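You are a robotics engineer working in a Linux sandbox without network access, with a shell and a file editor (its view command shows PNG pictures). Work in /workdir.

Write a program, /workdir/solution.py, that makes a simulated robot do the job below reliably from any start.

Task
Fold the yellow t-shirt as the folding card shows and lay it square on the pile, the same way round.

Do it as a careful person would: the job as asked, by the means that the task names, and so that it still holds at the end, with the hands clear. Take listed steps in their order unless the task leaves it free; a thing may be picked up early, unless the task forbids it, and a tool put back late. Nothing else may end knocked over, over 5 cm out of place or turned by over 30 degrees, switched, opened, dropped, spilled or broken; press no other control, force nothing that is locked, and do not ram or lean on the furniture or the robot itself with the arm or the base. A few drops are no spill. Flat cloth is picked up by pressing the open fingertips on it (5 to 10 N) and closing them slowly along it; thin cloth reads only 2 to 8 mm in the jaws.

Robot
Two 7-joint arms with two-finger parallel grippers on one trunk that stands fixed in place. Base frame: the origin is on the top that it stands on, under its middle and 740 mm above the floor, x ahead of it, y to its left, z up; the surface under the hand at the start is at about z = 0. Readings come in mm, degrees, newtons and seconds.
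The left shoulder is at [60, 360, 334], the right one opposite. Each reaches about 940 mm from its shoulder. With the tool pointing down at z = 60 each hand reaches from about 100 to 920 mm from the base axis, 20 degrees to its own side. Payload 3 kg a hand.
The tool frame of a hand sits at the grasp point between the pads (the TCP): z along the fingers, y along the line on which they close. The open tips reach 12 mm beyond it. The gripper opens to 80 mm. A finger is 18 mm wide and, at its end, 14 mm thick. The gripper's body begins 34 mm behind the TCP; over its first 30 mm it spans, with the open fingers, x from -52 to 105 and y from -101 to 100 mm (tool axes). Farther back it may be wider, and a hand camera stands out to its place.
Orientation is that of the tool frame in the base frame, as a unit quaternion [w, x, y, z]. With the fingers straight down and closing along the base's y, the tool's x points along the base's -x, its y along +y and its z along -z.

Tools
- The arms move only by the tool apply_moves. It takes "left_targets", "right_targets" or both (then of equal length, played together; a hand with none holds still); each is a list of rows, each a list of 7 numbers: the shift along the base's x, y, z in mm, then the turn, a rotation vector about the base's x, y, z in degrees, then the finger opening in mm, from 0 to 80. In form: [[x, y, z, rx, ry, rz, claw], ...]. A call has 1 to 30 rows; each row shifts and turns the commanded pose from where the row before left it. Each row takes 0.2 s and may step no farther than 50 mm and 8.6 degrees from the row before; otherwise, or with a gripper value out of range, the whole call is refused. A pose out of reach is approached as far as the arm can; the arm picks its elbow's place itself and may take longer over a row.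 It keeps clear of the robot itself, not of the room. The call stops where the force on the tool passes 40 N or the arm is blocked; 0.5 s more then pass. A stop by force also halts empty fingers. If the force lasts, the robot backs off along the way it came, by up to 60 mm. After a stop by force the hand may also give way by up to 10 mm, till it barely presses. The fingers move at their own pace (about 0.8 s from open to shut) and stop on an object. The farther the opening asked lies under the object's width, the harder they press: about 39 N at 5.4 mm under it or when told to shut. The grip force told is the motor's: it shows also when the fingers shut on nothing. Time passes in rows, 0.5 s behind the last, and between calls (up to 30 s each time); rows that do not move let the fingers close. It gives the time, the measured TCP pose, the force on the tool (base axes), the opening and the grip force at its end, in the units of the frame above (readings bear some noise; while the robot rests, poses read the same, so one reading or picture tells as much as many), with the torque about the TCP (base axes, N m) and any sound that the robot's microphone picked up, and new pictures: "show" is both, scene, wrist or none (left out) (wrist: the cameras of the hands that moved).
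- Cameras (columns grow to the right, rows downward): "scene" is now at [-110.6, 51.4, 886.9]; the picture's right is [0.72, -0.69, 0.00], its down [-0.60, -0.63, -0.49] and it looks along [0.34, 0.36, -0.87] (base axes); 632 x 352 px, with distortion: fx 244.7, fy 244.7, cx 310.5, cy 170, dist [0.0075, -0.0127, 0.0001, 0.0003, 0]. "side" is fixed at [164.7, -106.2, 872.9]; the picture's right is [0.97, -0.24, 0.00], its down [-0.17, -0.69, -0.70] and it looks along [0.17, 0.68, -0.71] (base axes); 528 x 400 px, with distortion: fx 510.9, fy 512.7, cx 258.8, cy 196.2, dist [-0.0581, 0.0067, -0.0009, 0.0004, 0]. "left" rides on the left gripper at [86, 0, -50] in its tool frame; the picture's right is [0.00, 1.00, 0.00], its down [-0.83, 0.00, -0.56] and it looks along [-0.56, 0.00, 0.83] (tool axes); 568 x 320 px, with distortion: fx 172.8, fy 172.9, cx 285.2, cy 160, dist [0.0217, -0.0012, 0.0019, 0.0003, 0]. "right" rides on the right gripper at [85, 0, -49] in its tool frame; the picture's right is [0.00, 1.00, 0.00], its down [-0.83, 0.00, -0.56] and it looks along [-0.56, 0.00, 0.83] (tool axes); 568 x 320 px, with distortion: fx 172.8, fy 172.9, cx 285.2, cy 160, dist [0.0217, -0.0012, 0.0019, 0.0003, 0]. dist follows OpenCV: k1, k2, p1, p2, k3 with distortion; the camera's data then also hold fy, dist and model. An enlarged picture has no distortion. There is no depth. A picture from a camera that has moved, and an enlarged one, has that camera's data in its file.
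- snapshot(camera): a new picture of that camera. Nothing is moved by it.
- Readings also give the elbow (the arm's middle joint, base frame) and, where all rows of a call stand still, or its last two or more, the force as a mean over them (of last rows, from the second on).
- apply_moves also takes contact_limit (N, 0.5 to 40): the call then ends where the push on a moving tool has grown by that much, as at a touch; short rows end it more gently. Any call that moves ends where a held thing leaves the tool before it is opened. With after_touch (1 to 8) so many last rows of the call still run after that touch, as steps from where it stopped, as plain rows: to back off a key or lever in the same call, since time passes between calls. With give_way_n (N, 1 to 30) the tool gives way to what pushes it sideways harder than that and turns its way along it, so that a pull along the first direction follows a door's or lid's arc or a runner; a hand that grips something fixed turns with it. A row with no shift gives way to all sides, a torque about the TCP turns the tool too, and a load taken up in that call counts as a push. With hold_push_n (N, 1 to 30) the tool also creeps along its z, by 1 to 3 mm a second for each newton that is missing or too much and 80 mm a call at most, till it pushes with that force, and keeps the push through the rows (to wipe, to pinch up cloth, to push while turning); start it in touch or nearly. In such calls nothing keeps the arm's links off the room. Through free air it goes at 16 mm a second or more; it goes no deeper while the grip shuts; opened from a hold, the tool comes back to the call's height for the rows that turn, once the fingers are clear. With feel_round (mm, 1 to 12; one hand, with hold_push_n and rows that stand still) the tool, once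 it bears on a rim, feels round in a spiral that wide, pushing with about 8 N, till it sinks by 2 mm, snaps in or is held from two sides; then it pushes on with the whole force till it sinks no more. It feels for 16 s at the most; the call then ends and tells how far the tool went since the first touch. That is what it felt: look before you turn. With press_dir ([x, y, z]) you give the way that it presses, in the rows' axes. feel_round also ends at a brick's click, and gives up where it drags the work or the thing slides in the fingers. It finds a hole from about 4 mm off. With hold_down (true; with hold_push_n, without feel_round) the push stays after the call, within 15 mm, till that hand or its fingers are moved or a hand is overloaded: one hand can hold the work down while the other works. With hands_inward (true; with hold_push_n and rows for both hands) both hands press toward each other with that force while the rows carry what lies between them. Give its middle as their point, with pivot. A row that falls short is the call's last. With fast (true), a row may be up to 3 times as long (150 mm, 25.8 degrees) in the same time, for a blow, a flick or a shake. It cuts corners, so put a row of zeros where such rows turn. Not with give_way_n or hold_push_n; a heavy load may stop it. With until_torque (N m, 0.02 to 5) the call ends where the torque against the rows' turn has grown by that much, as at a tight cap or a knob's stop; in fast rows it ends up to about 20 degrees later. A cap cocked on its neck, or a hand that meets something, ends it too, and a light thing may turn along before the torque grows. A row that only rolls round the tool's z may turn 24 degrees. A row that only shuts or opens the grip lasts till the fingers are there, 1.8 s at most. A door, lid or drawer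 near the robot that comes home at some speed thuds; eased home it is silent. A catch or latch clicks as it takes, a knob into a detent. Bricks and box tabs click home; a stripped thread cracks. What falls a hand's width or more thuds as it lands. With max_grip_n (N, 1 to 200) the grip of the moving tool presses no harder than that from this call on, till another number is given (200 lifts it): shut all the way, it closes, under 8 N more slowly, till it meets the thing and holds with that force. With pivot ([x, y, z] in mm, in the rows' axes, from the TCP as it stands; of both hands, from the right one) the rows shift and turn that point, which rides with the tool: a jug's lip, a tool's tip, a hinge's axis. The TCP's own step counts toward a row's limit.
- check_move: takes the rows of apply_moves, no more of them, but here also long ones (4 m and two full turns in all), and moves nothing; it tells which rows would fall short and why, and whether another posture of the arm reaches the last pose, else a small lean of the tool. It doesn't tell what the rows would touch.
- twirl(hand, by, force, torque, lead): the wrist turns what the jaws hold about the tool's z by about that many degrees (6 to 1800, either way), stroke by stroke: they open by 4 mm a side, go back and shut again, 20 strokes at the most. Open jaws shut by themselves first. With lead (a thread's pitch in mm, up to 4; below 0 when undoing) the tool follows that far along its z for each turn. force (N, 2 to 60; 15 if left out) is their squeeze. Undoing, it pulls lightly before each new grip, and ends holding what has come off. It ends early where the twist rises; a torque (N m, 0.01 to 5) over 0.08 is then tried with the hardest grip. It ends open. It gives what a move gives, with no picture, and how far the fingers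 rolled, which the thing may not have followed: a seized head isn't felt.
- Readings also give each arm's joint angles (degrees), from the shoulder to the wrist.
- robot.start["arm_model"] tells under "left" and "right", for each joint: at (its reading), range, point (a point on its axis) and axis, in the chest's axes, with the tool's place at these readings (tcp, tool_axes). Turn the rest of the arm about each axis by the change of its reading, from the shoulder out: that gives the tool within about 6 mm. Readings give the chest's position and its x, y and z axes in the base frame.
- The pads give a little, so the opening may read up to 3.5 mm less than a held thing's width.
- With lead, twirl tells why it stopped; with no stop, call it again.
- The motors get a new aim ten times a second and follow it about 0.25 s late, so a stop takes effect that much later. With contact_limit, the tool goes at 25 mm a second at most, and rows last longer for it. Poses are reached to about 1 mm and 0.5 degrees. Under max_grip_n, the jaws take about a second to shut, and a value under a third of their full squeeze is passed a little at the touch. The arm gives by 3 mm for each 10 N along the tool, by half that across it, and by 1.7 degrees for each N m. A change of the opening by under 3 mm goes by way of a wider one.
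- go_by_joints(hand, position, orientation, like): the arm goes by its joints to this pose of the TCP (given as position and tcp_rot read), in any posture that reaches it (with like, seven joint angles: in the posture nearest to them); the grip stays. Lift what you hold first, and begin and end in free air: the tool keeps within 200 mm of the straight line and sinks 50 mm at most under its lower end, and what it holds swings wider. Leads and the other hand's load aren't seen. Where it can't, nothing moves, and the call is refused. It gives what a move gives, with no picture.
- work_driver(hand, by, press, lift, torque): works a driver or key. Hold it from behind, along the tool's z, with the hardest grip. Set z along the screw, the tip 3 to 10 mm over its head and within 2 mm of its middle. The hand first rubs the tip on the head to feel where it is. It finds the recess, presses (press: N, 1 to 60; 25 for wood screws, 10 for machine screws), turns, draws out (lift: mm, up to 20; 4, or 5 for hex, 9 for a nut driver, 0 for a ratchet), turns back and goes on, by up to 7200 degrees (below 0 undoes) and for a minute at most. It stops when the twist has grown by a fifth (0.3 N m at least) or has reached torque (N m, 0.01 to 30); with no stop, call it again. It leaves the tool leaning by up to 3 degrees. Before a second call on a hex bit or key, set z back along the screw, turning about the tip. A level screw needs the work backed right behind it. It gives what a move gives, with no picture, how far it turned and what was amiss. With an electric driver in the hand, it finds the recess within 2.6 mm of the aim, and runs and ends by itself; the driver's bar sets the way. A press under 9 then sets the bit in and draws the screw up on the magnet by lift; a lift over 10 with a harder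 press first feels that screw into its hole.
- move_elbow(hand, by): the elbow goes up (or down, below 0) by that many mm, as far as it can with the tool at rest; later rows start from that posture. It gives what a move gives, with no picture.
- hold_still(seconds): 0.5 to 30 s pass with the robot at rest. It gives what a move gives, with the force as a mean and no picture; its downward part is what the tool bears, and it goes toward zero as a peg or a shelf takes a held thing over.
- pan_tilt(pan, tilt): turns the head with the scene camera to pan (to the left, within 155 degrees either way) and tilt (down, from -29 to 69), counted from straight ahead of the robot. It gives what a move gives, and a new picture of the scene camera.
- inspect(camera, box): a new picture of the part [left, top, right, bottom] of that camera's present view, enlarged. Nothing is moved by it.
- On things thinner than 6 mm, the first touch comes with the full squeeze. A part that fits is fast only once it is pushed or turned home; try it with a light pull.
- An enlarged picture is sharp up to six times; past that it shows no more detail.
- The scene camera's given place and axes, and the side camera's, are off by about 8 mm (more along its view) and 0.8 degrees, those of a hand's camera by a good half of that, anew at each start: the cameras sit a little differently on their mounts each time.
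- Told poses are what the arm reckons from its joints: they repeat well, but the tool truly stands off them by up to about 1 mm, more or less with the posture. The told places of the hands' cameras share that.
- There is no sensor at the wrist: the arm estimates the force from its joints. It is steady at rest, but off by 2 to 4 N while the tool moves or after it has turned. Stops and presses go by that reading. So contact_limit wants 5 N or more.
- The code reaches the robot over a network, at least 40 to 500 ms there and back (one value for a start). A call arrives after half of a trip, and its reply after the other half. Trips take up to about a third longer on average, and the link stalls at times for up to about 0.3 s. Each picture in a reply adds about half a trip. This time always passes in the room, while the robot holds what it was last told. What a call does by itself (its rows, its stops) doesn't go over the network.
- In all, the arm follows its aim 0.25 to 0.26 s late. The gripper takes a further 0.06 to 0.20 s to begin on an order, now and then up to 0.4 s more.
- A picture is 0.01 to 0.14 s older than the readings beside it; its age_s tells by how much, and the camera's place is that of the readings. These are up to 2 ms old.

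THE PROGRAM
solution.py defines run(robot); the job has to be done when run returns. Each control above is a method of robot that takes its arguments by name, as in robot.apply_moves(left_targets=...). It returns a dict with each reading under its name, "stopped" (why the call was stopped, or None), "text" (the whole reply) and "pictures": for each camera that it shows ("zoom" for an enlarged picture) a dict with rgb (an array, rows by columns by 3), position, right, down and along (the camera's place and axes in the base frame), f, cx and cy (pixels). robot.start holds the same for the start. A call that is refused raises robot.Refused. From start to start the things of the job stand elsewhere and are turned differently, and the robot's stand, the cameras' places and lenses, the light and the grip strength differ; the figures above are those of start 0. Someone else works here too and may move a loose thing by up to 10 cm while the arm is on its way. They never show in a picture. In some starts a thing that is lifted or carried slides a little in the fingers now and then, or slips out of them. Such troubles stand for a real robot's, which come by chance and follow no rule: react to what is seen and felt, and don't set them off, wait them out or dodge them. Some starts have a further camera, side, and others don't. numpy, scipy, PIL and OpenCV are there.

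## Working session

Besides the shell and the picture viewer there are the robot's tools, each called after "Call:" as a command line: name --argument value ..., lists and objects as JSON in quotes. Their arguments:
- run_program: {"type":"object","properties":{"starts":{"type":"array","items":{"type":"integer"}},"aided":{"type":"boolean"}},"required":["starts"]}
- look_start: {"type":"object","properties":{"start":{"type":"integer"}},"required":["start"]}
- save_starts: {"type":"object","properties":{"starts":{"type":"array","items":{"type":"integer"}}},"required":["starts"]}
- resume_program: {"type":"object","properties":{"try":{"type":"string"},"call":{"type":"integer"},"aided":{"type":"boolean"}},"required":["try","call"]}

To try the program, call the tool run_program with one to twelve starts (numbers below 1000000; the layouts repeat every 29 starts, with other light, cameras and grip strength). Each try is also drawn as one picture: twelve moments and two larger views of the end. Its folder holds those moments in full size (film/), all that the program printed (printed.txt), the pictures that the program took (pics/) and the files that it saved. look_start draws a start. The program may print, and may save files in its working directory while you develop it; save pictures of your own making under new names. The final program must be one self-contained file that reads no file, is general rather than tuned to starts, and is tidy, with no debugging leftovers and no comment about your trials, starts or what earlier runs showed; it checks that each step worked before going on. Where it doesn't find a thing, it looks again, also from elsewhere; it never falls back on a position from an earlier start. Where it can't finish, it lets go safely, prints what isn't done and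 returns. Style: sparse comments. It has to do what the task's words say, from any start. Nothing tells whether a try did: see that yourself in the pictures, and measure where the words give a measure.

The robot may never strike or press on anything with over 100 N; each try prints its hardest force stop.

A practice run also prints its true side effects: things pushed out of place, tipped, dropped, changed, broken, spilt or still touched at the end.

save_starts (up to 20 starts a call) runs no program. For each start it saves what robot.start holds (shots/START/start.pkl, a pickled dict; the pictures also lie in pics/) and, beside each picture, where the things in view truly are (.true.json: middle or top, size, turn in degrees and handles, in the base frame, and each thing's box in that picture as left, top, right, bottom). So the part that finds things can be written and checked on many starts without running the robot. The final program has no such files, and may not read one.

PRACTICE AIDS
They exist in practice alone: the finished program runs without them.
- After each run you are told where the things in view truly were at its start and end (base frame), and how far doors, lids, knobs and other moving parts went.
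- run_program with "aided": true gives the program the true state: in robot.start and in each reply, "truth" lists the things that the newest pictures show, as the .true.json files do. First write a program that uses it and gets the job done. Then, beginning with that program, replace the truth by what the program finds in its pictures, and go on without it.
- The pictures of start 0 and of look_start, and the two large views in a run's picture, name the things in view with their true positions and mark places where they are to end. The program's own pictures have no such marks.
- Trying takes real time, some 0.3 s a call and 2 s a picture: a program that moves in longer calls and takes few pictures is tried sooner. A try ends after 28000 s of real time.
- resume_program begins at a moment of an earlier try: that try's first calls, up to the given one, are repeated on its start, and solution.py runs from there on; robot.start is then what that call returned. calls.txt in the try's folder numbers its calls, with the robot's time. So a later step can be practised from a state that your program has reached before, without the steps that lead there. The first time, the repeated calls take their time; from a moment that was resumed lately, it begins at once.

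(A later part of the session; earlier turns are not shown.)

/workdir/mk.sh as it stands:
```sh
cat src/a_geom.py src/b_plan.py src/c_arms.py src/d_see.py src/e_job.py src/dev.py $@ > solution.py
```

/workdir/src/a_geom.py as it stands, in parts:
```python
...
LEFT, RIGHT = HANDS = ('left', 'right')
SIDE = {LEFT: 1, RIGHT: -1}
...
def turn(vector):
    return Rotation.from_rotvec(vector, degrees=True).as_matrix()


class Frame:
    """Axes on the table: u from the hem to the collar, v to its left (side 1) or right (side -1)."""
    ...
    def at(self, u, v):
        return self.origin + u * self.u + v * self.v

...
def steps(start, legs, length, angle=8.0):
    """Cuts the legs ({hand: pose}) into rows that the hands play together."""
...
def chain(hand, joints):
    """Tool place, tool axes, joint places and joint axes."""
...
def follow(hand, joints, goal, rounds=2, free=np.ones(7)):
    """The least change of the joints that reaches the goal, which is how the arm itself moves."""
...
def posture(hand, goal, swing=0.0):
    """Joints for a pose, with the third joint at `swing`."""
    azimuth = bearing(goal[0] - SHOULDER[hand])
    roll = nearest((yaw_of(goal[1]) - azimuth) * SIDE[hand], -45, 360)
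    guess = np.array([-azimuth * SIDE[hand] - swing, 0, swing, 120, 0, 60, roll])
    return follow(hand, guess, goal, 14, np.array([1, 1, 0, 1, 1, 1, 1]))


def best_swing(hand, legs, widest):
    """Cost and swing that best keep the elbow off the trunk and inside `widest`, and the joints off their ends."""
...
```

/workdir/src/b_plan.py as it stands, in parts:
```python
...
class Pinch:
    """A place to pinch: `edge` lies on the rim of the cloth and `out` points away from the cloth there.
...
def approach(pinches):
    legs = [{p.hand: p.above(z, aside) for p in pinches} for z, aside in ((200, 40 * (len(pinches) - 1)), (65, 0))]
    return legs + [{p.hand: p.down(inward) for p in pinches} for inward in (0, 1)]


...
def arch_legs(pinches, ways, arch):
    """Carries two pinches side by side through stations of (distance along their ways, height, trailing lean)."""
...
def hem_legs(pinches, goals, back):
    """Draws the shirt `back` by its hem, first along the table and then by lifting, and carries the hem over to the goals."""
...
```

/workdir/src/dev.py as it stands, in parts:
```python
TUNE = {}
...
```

```bash
cd /workdir; cat src/e_job.py; cat l3.sh; cat m4.py; cat m3.py
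```

```text
# ---------------------------------------------------------------- the job

class Job:
    def __init__(self, robot):
        self.robot, self.arms = robot, Arms(robot)
        self.cloth = self.home = self.pile = self.size = self.picture = None
        self.error = np.zeros(6)

    def find(self, colour, z, area, guess):
        """Looks down at the guess, then further afield, and once more from right above what it finds."""
        for place in [guess] + [np.array([400.0, y]) for y in (0, 300, 550, -200) if y < self.arms.widest + 200]:
            for _ in range(3):
                self.picture = self.arms.look(place)
                found = patch(self.picture, self.error, colour, z)
                if found.area < area / 4:
                    break
                if np.linalg.norm(found.middle - place) < 60 and found.area > area:
                    return found
                place = found.middle
        raise Trouble('the shirt is not to be seen' if colour is yellow else 'the pile is not to be seen')

    def see_shirt(self, guess, z):
        self.cloth = self.find(yellow, z, 15e3, guess)
        return self.cloth

    def see_pile(self, guess):
        self.pile, self.size = pile_frame(self.find(red, 35, 25e3, guess))
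        self.arms.widest = max(375, self.pile.origin[1] + 60)
        note('pile', self.pile.origin, self.pile.angle, self.size)  # dbg

    def survey(self):
        def glimpse(colour, z, otherwise):
            best = max((patch(p, np.zeros(6), colour, z, 4) for p in self.robot.start['pictures'].values()), key=lambda p: p.area)
            return best.middle if best.area > 8e3 else otherwise
        self.arms.rise(HANDS, 370)
        middle = self.see_shirt(glimpse(yellow, 2, np.array([430.0, 100])), 3).middle
        first = self.picture
        self.error = mount_error([first, self.arms.look(middle + [20, -40], -180), self.arms.look(middle + [-40, 140])])
        self.cloth = patch(first, self.error, yellow, 3)
        self.home = spread_frame(self.cloth).at(230, 0)
        self.see_pile(glimpse(red, 35, middle + [-130, 350]))

    def take(self, pinches, legs):
        for p in sorted(pinches, key=lambda p: p.hand):
            self.arms.travel(p.hand, approach(pinches) + legs)
        self.arms.pinch(pinches)

    def let_go(self, hands, gap, way):
        self.arms.grip(hands, gap)
        self.arms.shift(hands, way, 25)

    def flip(self):
        shirt = spread_frame(self.cloth)
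        (_, length), (_, span) = self.cloth.bounds(shirt)
        lane = flipping_lane(shirt)
        near, far = HANDS[::shirt.side]
        up = np.interp(np.linalg.norm(shirt.at(18, 150) - SHOULDER[near][:2]), [265, 285], [30, 18]) if abs(lane.angle) < 45 else 25
        side, = self.cloth.rim(shirt, [up + 10])[1]
        top, = self.cloth.rim(shirt, [.79 * span], across=False)[1]
        note('spread', shirt.origin, shirt.angle, length, span, side, top, self.cloth.area)  # dbg
        hem = Pinch(near, shirt.at(up, side), shirt.v, 0 if abs(lane.angle) < 45 else 180, lean=0, push=5)
        sleeve = Pinch(far, shirt.at(top, .79 * span), unit(shirt.u + .85 * shirt.v), 0)
        legs = flip_legs(shirt, lane, hem, sleeve)
        self.take([hem, sleeve], legs)
        self.arms.move(legs[:4], 35)
        self.arms.move(legs[4:], 25)
        self.let_go(HANDS, 50, [*(5 * lane.v), 70])
        self.arms.rise(HANDS, away=(30, 0))
        self.see_shirt(lane.at(225, 0), 4)
        return lane

    def fold_side(self, lane):
        cloth, frame = self.cloth, half_frame(self.cloth, lane)
        u, v = frame.local(cloth.points)
        side, tip = cloth.rim(frame, [25])[1, 0], np.percentile(v[u > 270], 99.8)
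        note('half', frame.origin, frame.angle, u.max(), cloth.rim(frame, [25, 120, 220])[1], u[(u > 270) & (v > tip - 10)].mean(), tip, 'collar', np.mean(np.percentile(v[u > u.max() - 14], [0, 100])))  # dbg
        near, far = HANDS[::frame.side]
        pinches = [Pinch(near, frame.at(np.percentile(u[np.abs(v - side + 20) < 20], .3) + 18, side), frame.v, frame.angle + 180 * (abs(lane.angle) > 45), 32, lean=0, push=5),
                   Pinch(far, frame.at(u[(u > 270) & (v > tip - 10)].mean(), tip), frame.v, frame.angle, 36)]
        creases = self.size[1] + np.array(TUNE.get('crease', [12, 18]))
        goals = [p.spot - 2 * (frame.local(p.spot)[1] - crease) * frame.v for p, crease in zip(pinches, creases)]
        legs = fold_legs(pinches, goals, (45, 55), (30, 40))
        self.take(pinches, legs)
        self.arms.move(legs, 25)
        self.let_go(HANDS, 70, [*(-20 * frame.v), 50])
        self.arms.rise(HANDS, away=(30, 0))
        self.see_shirt(frame.at(225, 90), 10)
        return frame.angle

    def slide(self, start, goal, spots, floor=0, period=90):
        """Turns and shifts the shirt with open fingertips pressed on it at `spots` ({hand: u})."""
        least, hands = nearest(goal.angle - start.angle, 0, 360), list(spots)
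        azimuth = bearing((start.origin + goal.origin) / 2 - SHOULDER[LEFT][:2])
        plans = [sliding_legs(start, goal, 1.025 * by, nearest(start.angle, azimuth - 45 - by / 2, period) + more, spots, floor)
                 for by in (least, least - np.copysign(360, least)) if abs(by) < 215 for more in (0, -period, period)]
        legs = min(plans, key=lambda plan: best_swing(LEFT, plan, self.arms.widest)[0])
        for hand in hands:
            self.arms.travel(hand, legs)
            self.arms.gap[hand] = 80
        self.arms.move(legs[1:3])
        self.arms.grip(hands, 80, 4, hold_push_n=9)
        rows = steps(legs[2], legs[3:], 14)
        self.arms.play({h: [[*row, 80] for row in rows[h]] for h in hands}, hold_push_n=9)
        self.arms.shift(hands, [0, 0, 50])

    def corners(self, frame, end, **manner):
        """Pinches at the corners of the hem (end 0) or of the shoulders (end 1)."""
        way = frame.u * (2 * end - 1)
        sides = self.cloth.rim(frame, [self.cloth.bounds(frame)[0, end] - (2 * end - 1) * 45])[:, 0]
        places = sides.mean() + max(np.ptp(sides) / 2 - 18, 72) * np.array([1, -1])
        rims = self.cloth.rim(frame, places, across=False)[end]
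        return [Pinch(h, frame.at(u, v), way, frame.angle - 90 * SIDE[h], **manner) for h, u, v in zip(HANDS, rims, places)]

    def carry_over(self, pinches, legs):
        """The fingers open on the last leg and brush the edge flat."""
        hands = [p.hand for p in pinches]
        self.take(pinches, legs)
        note('  j', *[np.round(self.arms.now[h + '_joint angles']) for h in HANDS] * bool(pinches[0].depth < 45))  # dbg
        self.arms.move(legs[:-1], 22)
        self.arms.grip(hands, 36)
        self.arms.move(legs[-1:], 14, 40)

    def fold_hem(self, angle):
        strip, (length, width) = box_frame(self.cloth, angle)
        note('strip', strip.origin, strip.angle, length, width, np.diff(self.cloth.rim(strip, [-200, -100, 0, 100, 170]), axis=0))  # dbg
        goal = folding_place(self.home).moved(length / 2, 0)
        for _ in range(2):
            if abs(strip.angle) < 20 and min(np.linalg.norm(strip.at(14 - length / 2, 75 * SIDE[h]) - SHOULDER[h][:2]) for h in HANDS) > 274:
                break
            self.slide(strip, goal, {LEFT: 0}, period=180)
            strip, (length, width) = box_frame(self.see_shirt(goal.origin, 10), goal.angle)
            note('slid', goal.local(strip.origin), strip.angle - goal.angle, length, width, np.diff(self.cloth.rim(strip, [-200, -100, 0, 100, 170]), axis=0))  # dbg
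        depth = TUNE.get('hdeep', 34)
        pinches = self.corners(self.cloth.aligned(strip, .03, .45, (.5, .5)), 0, depth=depth, spare=6, lean=2, push=6)
        upper = self.cloth.aligned(strip, .5, .92, (.5, .5))
        left, right = (p.edge for p in self.corners(upper, 1))
        middle, across = (left + right) / 2 - (TUNE.get('short', 45) + depth) * upper.u - TUNE.get('aside', 8) * upper.v, np.linalg.norm(pinches[0].spot - pinches[1].spot)
        goals = [middle + SIDE[h] * across / 2 * upper.v for h in HANDS]
        back = min(105, max(strip.at(length / 2, 0)[0] - self.home[0] - 255, beyond_reach(goals[1])))
        note(' back', back, 'collar', strip.at(length / 2, 0))  # dbg
        self.carry_over(pinches, hem_legs(pinches, goals, back * (back > 20)))
        self.arms.rise(HANDS, away=-30 * strip.u)
        self.see_shirt(strip.at(100, 0), 18)
        return upper.angle

    def turn_over(self, angle):
        packet, (length, width) = box_frame(self.cloth, angle)
        note('packet', packet.origin, packet.angle, length, width, np.diff(self.cloth.bounds(packet)).T)  # dbg
        beyond = beyond_reach(packet.at(length / 2 - 40, -75))
        if beyond > 15:
            nearer = Frame(packet.origin - [beyond + 5, 0], 0)
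            self.slide(packet, nearer, {LEFT: 0})
            packet, (length, width) = box_frame(self.see_shirt(nearer.origin, 18), 0)
            note('nearer', packet.origin, packet.angle, length, width)  # dbg
        depth = np.clip(54 + 1.5 * (length - 228), 54, 68)
        pinches = self.corners(packet, 1, depth=depth, spare=8, height=22, lean=TUNE.get('tlean', 5), push=10)
        hanging = length / 2 + np.mean([packet.local(p.spot)[0] for p in pinches])
        self.carry_over(pinches, turning_legs(pinches, -packet.u, hanging))
        self.arms.rise(HANDS, away=60 * packet.u)
        self.see_shirt(packet.at(-100, 0), 18)
        return packet.angle + 180

    def stack(self, angle):
        bundle, size = box_frame(self.cloth, angle)
        note('bundle', bundle.origin, bundle.angle, size, np.diff(self.cloth.bounds(bundle)).T)  # dbg
        self.see_pile(self.pile.origin)
        pile, way = self.pile, pulling_way(self.pile)
        ready = Frame(pile.origin - way * (2 * rim_along(pile, self.size, way) + 122), pile.angle)
        for _ in range(3):
            if abs(nearest(bundle.angle - ready.angle, 0, 360)) < 5 and np.linalg.norm(bundle.origin - ready.origin) < 30:
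                break
            self.slide(bundle, ready, {LEFT: 0})
            bundle, size = box_frame(self.see_shirt(ready.origin, 18), ready.angle)
            note('ready', ready.local(bundle.origin), bundle.angle - ready.angle, size, np.diff(self.cloth.bounds(bundle)).T, 'alpha', bearing(way) - pile.angle)  # dbg
        pinch = leading_pinch(bundle, size, bearing(way) - pile.angle)
        legs = drawing_legs(bundle, pile, self.size, pinch, way)
        self.take([pinch], legs)
        self.arms.move(legs, 18)
        place, axes = self.arms.pose(LEFT)
        self.arms.move([{LEFT: (np.r_[place[:2], 64], axes)}], 10)
        note('lower', self.arms.now['left_contact_force'])  # dbg
        self.arms.gap[LEFT] = 50
        self.arms.play({LEFT: [[*(pinch.out * 6), 0, 0, 0, 0, gap] for gap in (22, 36, 50)] + [[0] * 6 + [50]] * 2})
        self.arms.shift([LEFT], [0, 0, 40], 25)
        self.arms.rise([LEFT], away=(100, -60))
        placed, size = box_frame(self.see_shirt(pile.origin, 58), pile.angle)
        note('placed', pile.local(placed.origin), placed.angle - pile.angle, size, self.cloth.bounds(pile)); corners(self)  # dbg
        self.smooth(place[:2] - TUNE.get('inside', 0) * way, bearing(pinch.out))
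        placed, size = box_frame(self.see_shirt(pile.origin, 58), pile.angle)
        note('after', pile.local(placed.origin), placed.angle - pile.angle, size, self.cloth.bounds(pile))  # dbg

    def smooth(self, xy, angle):
        """Presses the fingertips on the top of the pile and spreads them across `angle`."""
        z, gap = TUNE.get('smooth', (64, 30))
        plans = [[{LEFT: eased(LEFT, xy, height, yaw, about=heading(angle + 90) if height == z else None)} for height in (200, 125, z)] for yaw in (angle, angle + 180)]
        legs = min(plans, key=lambda plan: best_swing(LEFT, plan, self.arms.widest)[0])
        self.arms.travel(LEFT, legs)
        self.arms.grip([LEFT], gap)
        self.arms.move(legs[1:], 20)
        note('  f', self.arms.now['left_contact_force'][2], self.arms.pose(LEFT)[0][2] - z)  # dbg
        self.arms.gap[LEFT] = 80
        self.arms.play({LEFT: [[0] * 6 + [g] for g in np.linspace(gap, 80, 6)[1:]]})
        self.arms.move(legs[1::-1])


def run(robot):
    job = Job(robot)
    setup(job)  # dbg
    try:
        job.survey()
        job.stack(job.turn_over(job.fold_hem(job.fold_side(job.flip()))))
        after(job)  # dbg
    except Trouble as trouble:
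        print('Not done:', trouble)
        note('TROUBLE', trouble)  # dbg
for d in $(ls -d runs/$1_start* | sort -V); do echo "== ${d#*start} $(grep -v "${2:-TROUBLE}" $d/log.txt | sed 's/(the readings.*one//; s/the force on the tool passed its limit//' | cut -c1-${3:-200} | tr '\n' '|' | tr -s ' ' | sed 's/\.0\b//g; s/| /|/g')"; done
exec(open('off.py').read()); exec(open('src/b_plan.py').read()); TUNE = {}
def legs_for(x0, y, back, lean=2):
    f = Frame([x0, y], 0); P = [Pinch(h, f.at(0, 75 * SIDE[h]), -f.u, -90 * SIDE[h], 34, 6, lean=lean) for h in HANDS]
    return approach(P) + hem_legs(P, [f.at(340, 75 * SIDE[h]) for h in HANDS], back)
for a in sys.argv[1:]:
    x0, y, back = map(float, a.split(',')); legs = legs_for(x0, y, back); print(a, round(np.linalg.norm([x0 + 14 - 60, y + 75 - 360])))
    for sw in range(-75, 76, 15):
        out = []
        for ln in (8, 45):
            g = legs[0][LEFT]; q = posture(LEFT, g, sw); Q = [q]
            for r in steps({LEFT: g}, [{LEFT: l[LEFT]} for l in legs[1:]], ln)[LEFT]:
                g = g[0] + r[:3], turn(r[3:]) @ g[1]; q = follow(LEFT, q, g, 2); Q.append(q)
            Q = np.array(Q); risk = (Q[:, 3] - 9 * (np.abs(np.abs(Q[:, 2]) - 92) / 20) ** 2).max()
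            out.append(f'j4 {Q[:,3].max():.0f} j6 {Q[:,5].min():.0f} j3 {Q[:,2].min():.0f}..{Q[:,2].max():.0f} j5 {Q[:,4].min():.0f}..{Q[:,4].max():.0f} risk {risk:.0f}')
        print(' ', sw, ' | '.join(out))
exec(open('mock.py').read().split("if __name__")[0])
# usage: m3.py N 'x0,y,ang,back' ...
n = int(sys.argv[1])
for a in sys.argv[2:]:
    x0, y, ang, back = map(float, a.split(','))
    r = Mock(n); j = Dry(r); J[:] = [j]; W = r.W; j.home = W['shirt'].at(230, 0); j.pile = W['pile']; j.size = np.array([212., 174]); j.arms.widest = max(375, j.pile.origin[1] + 60)
    r.q = {LEFT: posture(LEFT, eased(LEFT, np.array([480., y]), 400, 0, (-25, 0))), RIGHT: posture(RIGHT, pose([400, -430], 400, 0))}; j.arms.now = r.reply()
    j.shape = [(-217, -92), (-217, 92), (195, 92), (217, 55), (205, 0), (217, -55), (195, -92)]; j.f = Frame([x0, y], ang).moved(217, 0); j.truth = j.cloth = poly(j.f, j.shape); j.f = j.f.moved(-back, 0)
    TUNE['back'] = back; j.slide = lambda *a, **k: None
    try: j.turn_over(j.fold_hem(ang))
    except Trouble as e: print(e)
    d = [round(np.linalg.norm(Frame([x0, y], ang).at(14, 75 * SIDE[h]) - SHOULDER[h][:2])) for h in HANDS]
    print(n, a, d, {k: v for k, v in r.lean.items() if v > 5}, ' | '.join(st + ' ' + ' '.join(f'{k}={v:.0f}' for k, v in M.items() if v < 14) for st, M in r.M.items() if min(M.values()) < 14))
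```

```bash
cd /workdir; for n in 0 7 1 21; do d=$(ls -d runs/052_start$n runs/052_start${n}_* 2>/dev/null | head -1); echo == $d; cat $d/log.txt | cut -c1-330; done; ls runs/052* -d; cat mock.py | cut -c1-220
```

```text
== runs/052_start0
tune [63 30]
  top 8.0
  top 8.0
  top 8.0
mount [1.3 -1.8 1.8 0.5 -0.3 -0.3] [1.0 6.9] [0.3 0.8]
  top 8.0
pile [272 784] 8.0 [212 175]
spread [203 435] 4.0 440 246 166 384 161014
 shut [4.6 3.3]
  top 29
half [291 243] 86 443 [264 265 256] 317 339 collar 88
 shut [2.6 3.7]
  top 34
strip [408 451] 85 431 192 [[188 192 193 193 191]]
  top 33
slid [-2.8 3.8] 6.3 412 189 [[189 193 191 192 189]]
 back 105 collar [741 378]
!! [left hand out of reach, approached as far as the arm can: row 5 (row 5: the arm would meet the robot's body; short by 22.0 mm and 5.0 degrees)] [[337 412 62] [82 -12.6 -104 168 -38 23 -70]] [[355 260 41] [63 47 1.9 93 -4.9 39 -27]]
TROUBLE a pose is out of reach
== runs/052_start7
tune [69 24]
  top 8.0
  top 8.0
  top 8.0
mount [3.5 0.0 -4.0 0.3 -0.4 -0.1] [1.0 4.3] [0.3 0.7]
  top 8.0
pile [272 839] 34 [213 175]
spread [171 412] 3.2 440 246 165 383 160315
 shut [4.3 2.9]
  top 35
half [259 210] 85 446 [254 255 256] 313 337 collar 93
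 shut [2.8 3.4]
  top 41
strip [377 419] 85 433 190 [[188 193 191 187 186]]
  top 39
slid [-6.2 7.5] 5.7 416 193 [[190 194 190 187 186]]
 back 105 collar [742 378]
!! [left hand out of reach, approached as far as the arm can: row 5 (row 5: the arm would meet the robot's body; short by 22.0 mm and 4.0 degrees)] [[343 423 62] [84 -11.5 -108 168 -38 19.7 -75]] [[346 266 41] [64 47 1.9 93 -5.1 39 -23]]
TROUBLE a pose is out of reach
== runs/052_start1
tune [63 30]
  top 8.0
  top 8.0
  top 8.0
mount [2.7 6.4 -7.5 -0.4 0.1 0.6] [2.6 10.5] [0.3 0.9]
  top 8.0
pile [246 594] 27 [209 171]
spread [205 284] 3.9 436 244 164 380 157610
 shut [4.3 4.2]
!! refused right it found no way there; nothing moved [400 -430 400] [69 29 0.1 98 0.4 53 72]
  top 31
half [250 363] -0.7 444 [256 255 255] 329 341 collar 90
 shut [3.0 3.7]
  top 38
strip [465 267] -0.9 431 183 [[179 182 185 183 184]]
  top 37
slid [-3.8 2.9] 0.7 421 183 [[182 183 185 184 183]]
 back 58 collar [748 230]
 shut [4.4 7.2]
  j [17.0 16.0 -12.0 169 -25 -7.0 -59] [59 38 1.0 116 -5.0 26 -26]
  top 42
packet [594 225] 2.8 244 181 [[244 182]]
!! [stopped (right hand): the force on the tool passed its limit at 40 N (the readings are from after the stop); the commanded pose is now the measured one] [[677 342 200] [-10.2 23 12.8 107 -5.5 56 -82]] [[698 -76 330] [24 28 -0.4 79 1.0 74 -42]]
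TROUBLE stopped (right hand): the force on the tool passed its limit at 40 N (the readings are from after the stop); the commanded pose is now the measured one
== runs/052_start21
tune [69 24]
  top 8.0
  top 8.0
  top 8.0
mount [-4.1 -0.4 -0.9 0.5 -0.5 -0.1] [1.2 9.8] [0.3 0.7]
  top 8.0
pile [257 603] -28 [211 175]
spread [203 284] 3.8 439 245 165 382 159649
 shut [5.1 3.0]
  top 31
half [246 370] -0.7 447 [259 258 257] 331 342 collar 91
 shut [3.0 3.8]
  top 43
strip [463 272] -0.9 435 185 [[179 184 189 185 186]]
  top 41
slid [-6.6 7.2] 2.5 416 185 [[179 187 188 188 188]]
 back 57 collar [744 241]
 shut [3.8 4.1]
  j [16.0 16.0 -10.0 168 -25 -7.0 -61] [58 38 2.0 116 -6.0 26 -25]
  top 47
packet [597 236] 7.7 256 186 [[256 187]]
  top 43
nearer [556 235] 0.5 258 186
 shut [5.9 7.8]
  j
  top 51
bundle [432 234] 181 [219 175] [[219 188]]
  top 51
pile [257 603] -29 [211 174]
  top 48
ready [7.4 -0.4] -4.6 [236 182] [[236 192]] alpha 140
 shut [8.4]
lower [1.7 0.1 1.8]
  top 82
placed [10.2 -5.5] -5.7 [251 190] [[-112 129] [-106 96]]
corners [[-89 -93] [126 -110] [121 71] [-98 89]] elbow 459
  f 2.1 0.3
  top 81
after [5.0 -5.2] -3.4 [255 189] [[-119 128] [-105 91]]
corners [[-90 -94] [126 -107] [111 81] [-108 93]] elbow 469
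runs/052_start0
runs/052_start1
runs/052_start12
runs/052_start15
runs/052_start18
runs/052_start21
runs/052_start25
runs/052_start26
runs/052_start27
runs/052_start3
runs/052_start7
runs/052_start8
import pickle
exec(open('off.py').read())
for f in 'b_plan c_arms d_see e_job dev'.split(): exec(open(f'src/{f}.py').read())
note = lambda *a: None
mount_error = lambda p: np.zeros(6)
_patch = patch
def patch(p, *a): return _patch(p, *a) if p else J[0].truth
J = []
def poly(f, P):
    P = np.array([f.at(*p) for p in P]); m = np.zeros((600, 1100), np.uint8)
    cv2.fillPoly(m, [np.round(np.stack([P[:, 1] + 600, P[:, 0]], 1) / 1.5).astype(np.int32)], 1); i, j = np.nonzero(m)
    return Patch(np.stack([i * 1.5, j * 1.5 - 600], 1), 1.5)
HALF = [(0, 166), (266, 166), (258, 204), (346, 252), (411, 140), (440, 66), (452, 55), (435, 0)]
FOLD = [(-110, -91), (-110, 91), (85, 91), (110, 55), (95, 0), (110, -55), (85, -91)]
class Mock:
    class Refused(Exception): pass
    def __init__(s, n):
        s.W = layout(n); s.start = pickle.load(open(f'shots/{n}/start.pkl', 'rb')); s.q = {h: np.array(s.start[h + '_joint angles']) for h in HANDS}
        s.M = {}; s.stage = 'survey'; s.lean = {}
    def check(s, hands, kind):
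        Sp = {h: spheres(h, s.q[h]) for h in HANDS}; M = {'arms': (dist(*Sp.values()) - 22, 0)}
        for h in hands:
            M.update(single(s.W, h, [s.q[h]], 0))
        for k, (v, _) in M.items():
            if v < s.M.setdefault(s.stage, {}).get(k + kind, 1e9): s.M[s.stage][k + kind] = v
    def reply(s):
        r = dict(stopped=None, text='', left_elbow=[0,0,0], left_contact_force=[0,0,0], right_contact_force=[0,0,0])
        for h in HANDS:
            p, R, _, _ = chain(h, s.q[h]); r.update({h + '_position': p.tolist(), h + '_tcp_rot': np.roll(Rotation.from_matrix(R).as_quat(), 1), h + '_finger_gap': 4., h + '_joint angles': s.q[h]})
        return r
    def apply_moves(s, **k):
        T = {h: k[h + '_targets'] for h in HANDS if h + '_targets' in k}; G = {h: chain(h, s.q[h])[:2] for h in T}
        for i in range(len(next(iter(T.values())))):
            for h in T:
                r = np.array(T[h][i]); assert np.linalg.norm(r[:3]) <= 50 and np.linalg.norm(r[3:6]) <= 8.6 and 0 <= r[6] <= 80, r
                G[h] = G[h][0] + r[:3], turn(r[3:6]) @ G[h][1]; s.q[h] = follow(h, s.q[h], G[h], 3)
                e = np.linalg.norm(chain(h, s.q[h])[0] - G[h][0])
                if e > 4: s.M.setdefault(s.stage, {})[h[0] + 'reach'] = -e
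                if G[h][0][2] < 25: s.lean[s.stage + h[0]] = max(s.lean.get(s.stage + h[0], 0), round(np.degrees(np.arccos(min(1, -G[h][1][2, 2])))))
            s.check(T, '')
        return s.reply()
    def go_by_joints(s, hand, position, orientation, like):
        q0 = s.q[hand]
        for t in np.linspace(0, 1, 12): s.q[hand] = q0 + (np.array(like) - q0) * t; s.check([hand], 'J')
        e = np.linalg.norm(chain(hand, s.q[hand])[0] - position)
        if e > 3: s.M.setdefault(s.stage, {})[hand[0] + 'ik'] = -e
        return s.reply()
    def inspect(s, **k): return dict(pictures=dict(zoom=None))
Arms.press = lambda s, p: None
BACK = [0]; _hl = hem_legs
def hem_legs(p, g, b): BACK[0] = b; return _hl(p, g, b)
class Dry(Job):
    def smooth(s, *a): s.robot.stage = 'smooth'; super().smooth(*a)
    def find(s, colour, z, area, guess):
        s.picture = s.arms.look(guess); W = s.robot.W
        return poly(W['pile'], FOLD) if colour is red else s.truth
    def survey(s):
        J[:] = [s]
        s.truth = poly(s.robot.W['shirt'], HALF + [(u, -v) for u, v in HALF[::-1]]); super().survey()
    def flip(s):
        s.robot.stage = 'flip'; s.f = f = flipping_lane(spread_frame(s.cloth)); s.f = f = f.moved(0, -105, 1 * f.side)
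        s.truth = poly(f, [(0, 0), (0, 268), (266, 259), (258, 296), (335, 339), (411, 232), (452, 147), (435, 92), (452, 37), (430, 0)]); return super().flip()
    def fold_side(s, lane):
        s.robot.stage = 'side'; s.shape = [(-217, -92), (-217, 92), (195, 92), (217, 55), (205, 0), (217, -55), (195, -92)]; s.f = s.f.moved(217, 92)
        s.truth = poly(s.f, s.shape); return super().fold_side(lane)
    def slide(s, a, b, k, *f, **o):
        st = s.robot.stage; s.robot.stage += 'S'; super().slide(a, b, k, *f, **o); s.robot.stage = st; s.f = b; s.truth = poly(b, s.shape)
        P = s.truth.points[::20]; m = room(s.robot.W, np.c_[P, np.zeros((len(P), 2))])
        for k, v in m.items(): s.robot.M[st + 'S']['cloth' + k] = v
    def take(s, pinches, legs, *a):
        super().take(pinches, legs, *a)
        if s.robot.stage == 'sleeve': s.truth = poly(s.f, [(0, 0), (0, 268), (266, 259), (390, 255), (411, 232), (452, 147), (435, 92), (452, 37), (430, 0)])
        if s.robot.stage == 'hem': s.f = s.f.moved(108 - BACK[0], 0); s.shape = FOLD; s.truth = poly(s.f, FOLD)
        if s.robot.stage == 'turn': s.shape = FOLD; s.truth = poly(s.f.moved(-100, 0, 180), FOLD)
        if s.robot.stage == 'stack': s.truth = poly(s.robot.W['pile'], FOLD); s.alpha = bearing(pulling_way(s.pile)) - s.pile.angle
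    def fold_hem(s, a): s.robot.stage = 'hem'; return super().fold_hem(a)
    def turn_over(s, a): s.robot.stage = 'turn'; return super().turn_over(a)
    def stack(s, a): s.robot.stage = 'stack'; return super().stack(a)
if __name__ == '__main__':
    for n in map(int, sys.argv[1:]):
        r = Mock(n); j = Dry(r); j.survey(); j.stack(j.turn_over(j.fold_hem(j.fold_side(j.flip()))))
        print(n, r.W['o'], 'a', round(j.alpha), 'back', round(BACK[0]), {k: v for k, v in r.lean.items() if v > 5}, ' | '.join(st + ' ' + ' '.join(f'{k}={v:.0f}' for k, v in M.items() if v < 14) for st, M in r.M.items() 
```

```bash
cd /workdir; cat ed.py; cat > m5.py <<'E'
exec(open('off.py').read()); exec(open('src/b_plan.py').read()); TUNE = {}
def legs_for(x0, y, back, z):
    f = Frame([x0, y], 0); P = [Pinch(h, f.at(0, 75 * SIDE[h]), -f.u, -90 * SIDE[h], 34, 6, lean=2) for h in HANDS]
    far = 306
    arch = [(-back, z, 0), (70 - back, 115, 2)] + [(a - back, *r) for a, *r in [(.47 * far, .5 * far, 5), (far - 100, 125, 9), (far - 50, 88, 13), (far, 50, 15), (far + 45, 45, 15)]]
    return approach(P) + arch_legs(P, [f.u] * 2, [(0, 45, 0)] + arch)
for a in sys.argv[1:]:
    x0, y, back, z = map(float, a.split(',')); legs = legs_for(x0, y, back, z); print(a, 'lean', [round(np.degrees(np.arccos(-legs[5][h][1][2, 2]))) for h in HANDS], best_swing(LEFT, legs, 840))
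    for sw in range(-45, 46, 15):
        g = legs[0][LEFT]; q = posture(LEFT, g, sw); Q = [q]
        for r in steps({LEFT: g}, [{LEFT: l[LEFT]} for l in legs[1:]], 10)[LEFT]:
            g = g[0] + r[:3], turn(r[3:]) @ g[1]; q = follow(LEFT, q, g, 2); Q.append(q)
        Q = np.array(Q); E = np.array([chain(LEFT, q)[2][3] for q in Q])
        print(' ', sw, f'j4 {Q[:,3].max():.0f} j6 {Q[:,5].min():.0f} j3 {Q[:,2].min():.0f}..{Q[:,2].max():.0f} j5 {Q[:,4].min():.0f}..{Q[:,4].max():.0f} j1 {Q[:,0].min():.0f}..{Q[:,0].max():.0f} j2 {Q[:,1].min():.0f}..{Q[:,1].max():.0f} j7 {Q[:,6].min():.0f}..{Q[:,6].max():.0f} elbow y {E[:,1].min():.0f}..{E[:,1].max():.0f}')
E
python m5.py 324,352,110,55 324,352,100,85 324,352,85,115 330,225,65,55
```

```text
def sub(f,a,b):
    f=f if '.' in f else 'src/'+[x for x in ('a_geom','b_plan','c_arms','d_see','e_job','dev') if x.startswith(f)][0]+'.py'
    s=open(f).read(); assert a in s,(f,a); open(f,'w').write(s.replace(a,b,1))
def cut(f,a,b,new):
    f=f if '.' in f else 'src/'+[x for x in ('a_geom','b_plan','c_arms','d_see','e_job','dev') if x.startswith(f)][0]+'.py'
    s=open(f).read(); i=s.index(a); j=s.index(b,i+1) if b else len(s); open(f,'w').write(s[:i]+new+s[j:])
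324,352,110,55 lean [32, 12] (np.float64(2.5438689626957016), 0)
  -45 j4 170 j6 3 j3 -63..-9 j5 -34..98 j1 14..51 j2 -39..40 j7 -182..-86 elbow y 294..461
  -30 j4 170 j6 -12 j3 -42..34 j5 -21..77 j1 -33..28 j2 -34..38 j7 -167..-95 elbow y 315..421
  -15 j4 171 j6 -11 j3 -20..18 j5 -10..30 j1 -25..5 j2 -31..34 j7 -126..-102 elbow y 362..410
  0 j4 172 j6 -11 j3 0..15 j5 -3..15 j1 -31..-14 j2 -31..34 j7 -117..-97 elbow y 327..429
  15 j4 171 j6 -11 j3 -16..46 j5 -34..26 j1 -61..-5 j2 -31..39 j7 -125..-78 elbow y 289..488
  30 j4 170 j6 -11 j3 -29..69 j5 -83..35 j1 -80..-0 j2 -34..43 j7 -131..-35 elbow y 247..518
  45 j4 170 j6 2 j3 10..133 j5 -98..45 j1 -144..-41 j2 -47..20 j7 -137..-25 elbow y 196..475
324,352,100,85 lean [32, 12] (np.float64(2.5581452670030957), 0)
  -45 j4 170 j6 3 j3 -63..-9 j5 -34..98 j1 14..51 j2 -39..42 j7 -182..-86 elbow y 289..461
  -30 j4 170 j6 -12 j3 -44..34 j5 -21..77 j1 -33..30 j2 -34..39 j7 -167..-95 elbow y 311..421
  -15 j4 171 j6 -11 j3 -22..18 j5 -10..30 j1 -25..7 j2 -31..36 j7 -126..-102 elbow y 358..410
  0 j4 172 j6 -11 j3 0..15 j5 -3..14 j1 -30..-14 j2 -31..35 j7 -117..-97 elbow y 327..428
  15 j4 171 j6 -11 j3 -16..47 j5 -34..26 j1 -60..-5 j2 -31..40 j7 -125..-78 elbow y 289..489
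  30 j4 170 j6 -11 j3 -29..69 j5 -83..34 j1 -80..-0 j2 -34..44 j7 -131..-35 elbow y 247..519
  45 j4 170 j6 2 j3 10..137 j5 -98..41 j1 -148..-41 j2 -46..20 j7 -137..-25 elbow y 196..475
324,352,85,115 lean [27, 8] (np.float64(2.7075421918805502), 0)
  -45 j4 170 j6 3 j3 -63..-9 j5 -34..98 j1 14..51 j2 -39..44 j7 -182..-86 elbow y 283..461
  -30 j4 170 j6 -12 j3 -43..34 j5 -21..77 j1 -33..32 j2 -34..42 j7 -167..-95 elbow y 306..423
  -15 j4 171 j6 -11 j3 -22..18 j5 -10..30 j1 -25..9 j2 -31..38 j7 -126..-102 elbow y 355..410
  0 j4 172 j6 -11 j3 0..14 j5 -3..16 j1 -29..-14 j2 -31..37 j7 -118..-97 elbow y 327..426
  15 j4 171 j6 -11 j3 -16..46 j5 -34..28 j1 -58..-5 j2 -31..42 j7 -126..-78 elbow y 289..488
  30 j4 170 j6 -11 j3 -29..70 j5 -83..36 j1 -81..-0 j2 -34..46 j7 -132..-35 elbow y 247..519
  45 j4 170 j6 2 j3 10..138 j5 -98..42 j1 -149..-41 j2 -47..20 j7 -137..-25 elbow y 196..475
330,225,65,55 lean [19, 4] (np.float64(4.8519409855865785), 0)
  -45 j4 170 j6 0 j3 -62..-3 j5 -33..96 j1 33..76 j2 -40..47 j7 -155..-60 elbow y 233..511
  -30 j4 171 j6 -11 j3 -36..25 j5 -21..53 j1 -0..46 j2 -35..44 j7 -120..-69 elbow y 264..456
  -15 j4 171 j6 -11 j3 -15..7 j5 -10..16 j1 9..26 j2 -32..40 j7 -97..-76 elbow y 319..409
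  0 j4 171 j6 -11 j3 -8..29 j5 -15..28 j1 -19..18 j2 -31..41 j7 -103..-68 elbow y 319..392
  15 j4 171 j6 -11 j3 -25..53 j5 -48..37 j1 -42..26 j2 -32..45 j7 -109..-41 elbow y 302..438
  30 j4 171 j6 -3 j3 -9..65 j5 -95..41 j1 -53..4 j2 -35..47 j7 -112..0 elbow y 277..454
  45 j4 170 j6 4 j3 13..115 j5 -96..35 j1 -116..-19 j2 -40..49 j7 -110..-1 elbow y 221..473
```

```bash
cd /workdir; ls runs/052_start0; tail -8 runs/052_start0/calls.txt | cut -c1-700; python m3.py 0 330,355,6,105
```

```text
calls.txt
film
film.png
log.txt
pics
printed.txt
solution.py
42 106.7 s apply_moves
43 107.9 s apply_moves
44 109.5 s apply_moves
45 114.9 s go_by_joints
46 115.2 s inspect
47 119.2 s go_by_joints
48 122.6 s go_by_joints
49 126.0 s apply_moves
0 330,355,6,105 [285, 705] {'turnr': 17} hem arms=11 | turn rfan=6
```

```bash
cd /workdir; cat > m6.py <<'E'
exec(open('off.py').read()); exec(open('src/b_plan.py').read()); TUNE = {}
f = Frame([329, 333], 6.3)
P = [Pinch(h, f.at(0, 75 * SIDE[h]), -f.u, 6.3 - 90 * SIDE[h], 34, 6, lean=2) for h in HANDS]
legs = approach(P) + hem_legs(P, [f.at(340, 75 * SIDE[h]) for h in HANDS], 105)
print(best_swing(LEFT, legs, 844), [np.round(l[LEFT][0]) for l in legs[:4]])
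for sw in range(-60, 61, 15):
    g = legs[0][LEFT]; q = posture(LEFT, g, sw); Q = [q]
    for r in steps({LEFT: g}, [{LEFT: l[LEFT]} for l in legs[1:3]], 45)[LEFT]:
        g = g[0] + r[:3], turn(r[3:]) @ g[1]; q = follow(LEFT, q, g, 2); Q.append(q)
    print(sw, np.round(Q[0]), np.round(Q[-2]), np.round(Q[-1]))
E
python m6.py; cat rb.py
```

```text
(np.float64(5.493491521278958), 0) [array([335., 449., 200.]), array([335., 409.,  65.]), array([335., 409.,  16.]), array([355., 411.,  16.])]
-60 [ 34. -53. -60. 166. -48.  65. -66.] [  93.  -21. -123.  166.  -69.   21.  -46.] [ 109.  -25. -142.  161. -101.   14.  -19.]
-45 [ 20. -41. -45. 168. -33.  55. -77.] [  37.    8.  -35.  170.   38.    9. -120.] [   6.   19.    5.  161.   95.   -1. -168.]
-30 [  7. -35. -30. 169. -21.  50. -86.] [  15.    8.  -17.  171.   26.    7. -112.] [ -31.   19.   35.  167.   60.  -12. -141.]
-15 [ -6. -32. -15. 169. -10.  48. -94.] [   0.    7.   -7.  172.   12.    6. -102.] [ -22.   18.   18.  172.   25.  -12. -113.]
0 [ -18.  -31.    0.  170.    1.   48. -102.] [-14.   7.   3. 172.  -3.   6. -92.] [ -8.  17.  -5. 173.  -7. -12. -89.]
15 [ -31.  -32.   15.  169.   11.   48. -110.] [-28.   7.  12. 172. -18.   6. -82.] [  6.  18. -26. 171. -37. -13. -65.]
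30 [ -44.  -35.   30.  169.   22.   51. -118.] [-43.   8.  23. 171. -29.   8. -74.] [  1.  18. -29. 165. -76.  -9. -35.]
45 [ -57.  -41.   45.  168.   34.   55. -127.] [-78.   2.  63. 173. -12.   8. -86.] [-43.  10.  13. 170. -66.   3. -48.]
60 [ -70.  -53.   60.  166.   49.   66. -138.] [-102.  -30.  114.  165.   78.   30. -146.] [-112.  -32.  128.  162.  102.   24. -165.]
# usage: rb.py extra.py 'RUNDIR stage code' ...  -> builds a batch of resume probes, told apart by the left hand's place
import sys,re,os,json,glob
T=[]
for a in sys.argv[2:]:
    d,st,code=a.split(' ',2); L=open(f'runs/{d}/log.txt').read(); k=-1; at={}
    for l in L.split('\n')[:-1]:
        w=l.split()[0]
        if w in('top','look'): k+=1
        else: at[w]=k
    C=[l.split() for l in open(f'runs/{d}/calls.txt') if 'inspect' in l]; c=C[at[st]]
    g=lambda n,m: [float(x) for x in re.sub(r'[\[\]]','',re.findall(n+r' (.*)',L)[-1]).split()[:m]]
    T.append(f"({c[1]}, {g('mount',6)}, {g('pile',3)}, {g('spread',3)}, {g(st,3) if st not in ('ready','slid','placed') else [0,0,0]}, {code!r})"); print(d,'call',c[0],c[1])
open('p1.py','w').write('T = ['+',\n'.join(T)+''']
def run(robot):
    t, e, p, h, s, code = min(T, key=lambda t: abs(t[0] - robot.start['clock']))
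    job = resume(robot, e, p[:2]); job.pile = Frame(p[:2], p[2]); job.home = Frame(h[:2], h[2]).at(230, 0); A = job.arms; note('probe', code); a = s[2]
    try:
        job.picture = robot.start['pictures']['zoom']; job.cloth = patch(job.picture, job.error, yellow, 16)
        exec(code); after(job)
    except Trouble as e: print(e); note('TROUBLE', e)
''')
os.system(f'sh mk.sh r1.py {sys.argv[1]} p1.py')
```

```bash
cd /workdir; ls runs/052_start7/pics runs/052_start7/film; cat off.py | cut -c1-200
```

```text
runs/052_start7/film:
00_0s.png
01_13s.png
02_18s.png
03_33s.png
04_50s.png
05_60s.png
06_65s.png
07_81s.png
08_96s.png
09_111s.png
10_117s.png
11_128s.png

runs/052_start7/pics:
000_left.json
000_left.png
000_right.json
000_right.png
000_scene.json
000_scene.png
000_side.json
000_side.png
005_zoom.json
005_zoom.png
008_zoom.json
008_zoom.png
011_zoom.json
011_zoom.png
013_zoom.json
013_zoom.png
035_zoom.json
035_zoom.png
052_zoom.json
052_zoom.png
062_zoom.json
062_zoom.png
import sys, json, glob
exec(open('src/a_geom.py').read())
np.set_printoptions(precision=0, suppress=True, linewidth=200)
def spheres(h, q):
    p, R, P, A = chain(h, q); L = []
    seg = lambda a, b, r, n: [L.append([*(a + (b - a) * t), r]) for t in np.linspace(0, 1, n)]
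    seg(P[0], P[2] - unit(P[2] - P[0]) * 80, 68, 4); seg(P[3], P[3], 72, 1)
    k = P[4] - A[4] * np.sign(A[4] @ (P[4] - P[3])) * 270
    seg(k, P[4], 62, 5); z = R[:, 2]
    seg(P[6] - 120 * z, P[6] - 30 * z, 52, 3)
    seg(p - 64 * z - 72 * R[:, 1], p - 64 * z + 72 * R[:, 1], 30, 5); seg(p - 62 * z + 78 * R[:, 0], p - 62 * z + 30 * R[:, 0], 27, 2)
    return np.array(L)
BASES = {h: np.array([[*SHOULDER[h][:2], z, r] for z, r in ((0, 85), (50, 80), (100, 76), (150, 72), (200, 70), (250, 80), (300, 90))]) for h in HANDS}
POLE = np.array([[-45, 0, 0, 160], [-45, 0, 100, 130], [-45, 0, 200, 90]] + [[-100, 0, z, 45] for z in range(250, 900, 50)])
def dist(A, B): return (np.linalg.norm(A[:, None, :3] - B[None, :, :3], axis=2) - A[:, None, 3] - B[None, :, 3]).min()
def tent(Sp, c, yaw, L, W, Hh):
    f = Frame(c, yaw); u, v = f.local(Sp[:, :2]); n = unit(np.array([Hh, W / 2]))
    a = np.abs(u) - L / 2; b = np.maximum((np.abs(v) - W / 2) * n[0] + Sp[:, 2] * n[1], Sp[:, 2] - Hh)
    return (np.where((a > 0) & (b > 0), np.hypot(a, b), np.maximum(a, b)) - Sp[:, 3]).min()
def cuboid(Sp, c, yaw, L, W, Hh):
    u, v = Frame(c, yaw).local(Sp[:, :2]); d = np.stack([np.abs(u) - L / 2, np.abs(v) - W / 2, Sp[:, 2] - Hh], 1)
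    return (np.linalg.norm(np.maximum(d, 0), axis=1) + np.minimum(d.max(1), 0) - Sp[:, 3]).min()
def layout(s):
    th = {}
    for f in glob.glob(f'shots/{s}/pics/*.true.json'):
        for t in json.load(open(f))['things']: th[t['name']] = t
    k = np.array(th['yellow t-shirt']['own_corners'])[:, :2]; fan = np.array(th['exhaust fan']['centre'][:2]); o = fan + [-350, 410]
    W = dict(o=o, shirt=Frame((k[0] + k[1]) / 2, bearing(k[0] - k[1]) - 90))
    c = th.get('folding card'); W['card'] = (c['centre'][:2], c['yaw']) if c else (o + [650, 420], -90)
    p = th.get('folded red t-shirt'); W['pile'] = Frame(p['centre'][:2], p['yaw'] + 90) if p else Frame(*{0: ((272, 780), 0), 7: ((262, 836), 0), 5: ((328, 364), 0), 24: ((315, 370), 0), 17: ((275, 23
    return W
def room(W, Sp):
    o = W['o']
    return dict(fan=cuboid(Sp, o + [350, -410], 0, 210, 210, 85), leaf=tent(Sp, o + [689, -500], 90, 420, 193, 265), card=tent(Sp, *W['card'], 320, 163, 213),
                pile=cuboid(Sp, W['pile'].origin, W['pile'].angle, 229, 189, 42), front=o[0] + 790 - (Sp[:, 0] + Sp[:, 3]).max(), wall=o[1] + 595 - (Sp[:, 1] + Sp[:, 3]).max())
def trace0(h, legs, swing, q=None):
    now = legs[0][h]
    if q is None: q = posture(h, now, swing)
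    Q = [q]; err = 0
    for r in steps(legs[0], legs[1:], 45, 15)[h]:
        now = now[0] + r[:3], turn(r[3:]) @ now[1]; q = follow(h, q, now); Q.append(q)
        err = max(err, np.linalg.norm(chain(h, q)[0] - now[0]))
    return np.array(Q), err
def single(W, h, Q, err):
    M = {}; o = LEFT if h == RIGHT else RIGHT
    for i, q in enumerate(Q):
        Sp = spheres(h, q); m = room(W, Sp)
        m.update(pole=dist(Sp[2:], POLE) - 18, own=min(dist(Sp[13:], BASES[h]) - 15, dist(Sp[9:13], BASES[h]) + 20), base=dist(Sp, BASES[o]) - 22, joint=12 * min((q - LOWEST).min(), (HIGHEST - q).min(
        for k, v in m.items():
            if v < M.get(h[0] + k, (1e9,))[0]: M[h[0] + k] = (v, i)
    if err > 6: M[h[0] + 'reach'] = (-err, 0)
    return M
def judge(W, legs, swings=(0,), other=None):
    T = {h: [] for h in legs[0]}
    for h in T:
        for s in swings:
            Q, err = trace0(h, legs, s); M = single(W, h, Q, err)
            T[h].append((s, [spheres(h, q) for q in Q], M))
    best = None
    if len(T) == 1:
        h, = T; return max(((min(v[0] for v in M.values()), s, M) for s, _, M in T[h]), key=lambda t: min(t[0], 40) - abs(t[1]) * .05)
    for sl, Sl, Ml in T[LEFT]:
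        for sr, Sr, Mr in T[RIGHT]:
            d = [dist(a, b) for a, b in zip(Sl, Sr)]; M = {**Ml, **Mr, 'arms': (min(d) - 22, int(np.argmin(d)))}
            sc = sum(min(v[0] - 40, 0) ** 2 for v in M.values()) + abs(sl) + abs(sr)
            if best is None or sc < best[0]: best = sc, min(v[0] for v in M.values()), (sl, sr), M
    return best[1:]
def show(r, lim=35):
    return f"{r[0]:.0f} {r[1]} " + ' '.join(f'{k}={v[0]:.0f}@{v[1]}' for k, v in sorted(r[2].items(), key=lambda t: t[1][0]) if v[0] < lim)
def maxlean(legs): return {h[0]: int(max(np.degrees(np.arccos(min(1, -l[h][1][2, 2]))) for l in legs)) for h in legs[0]}
```

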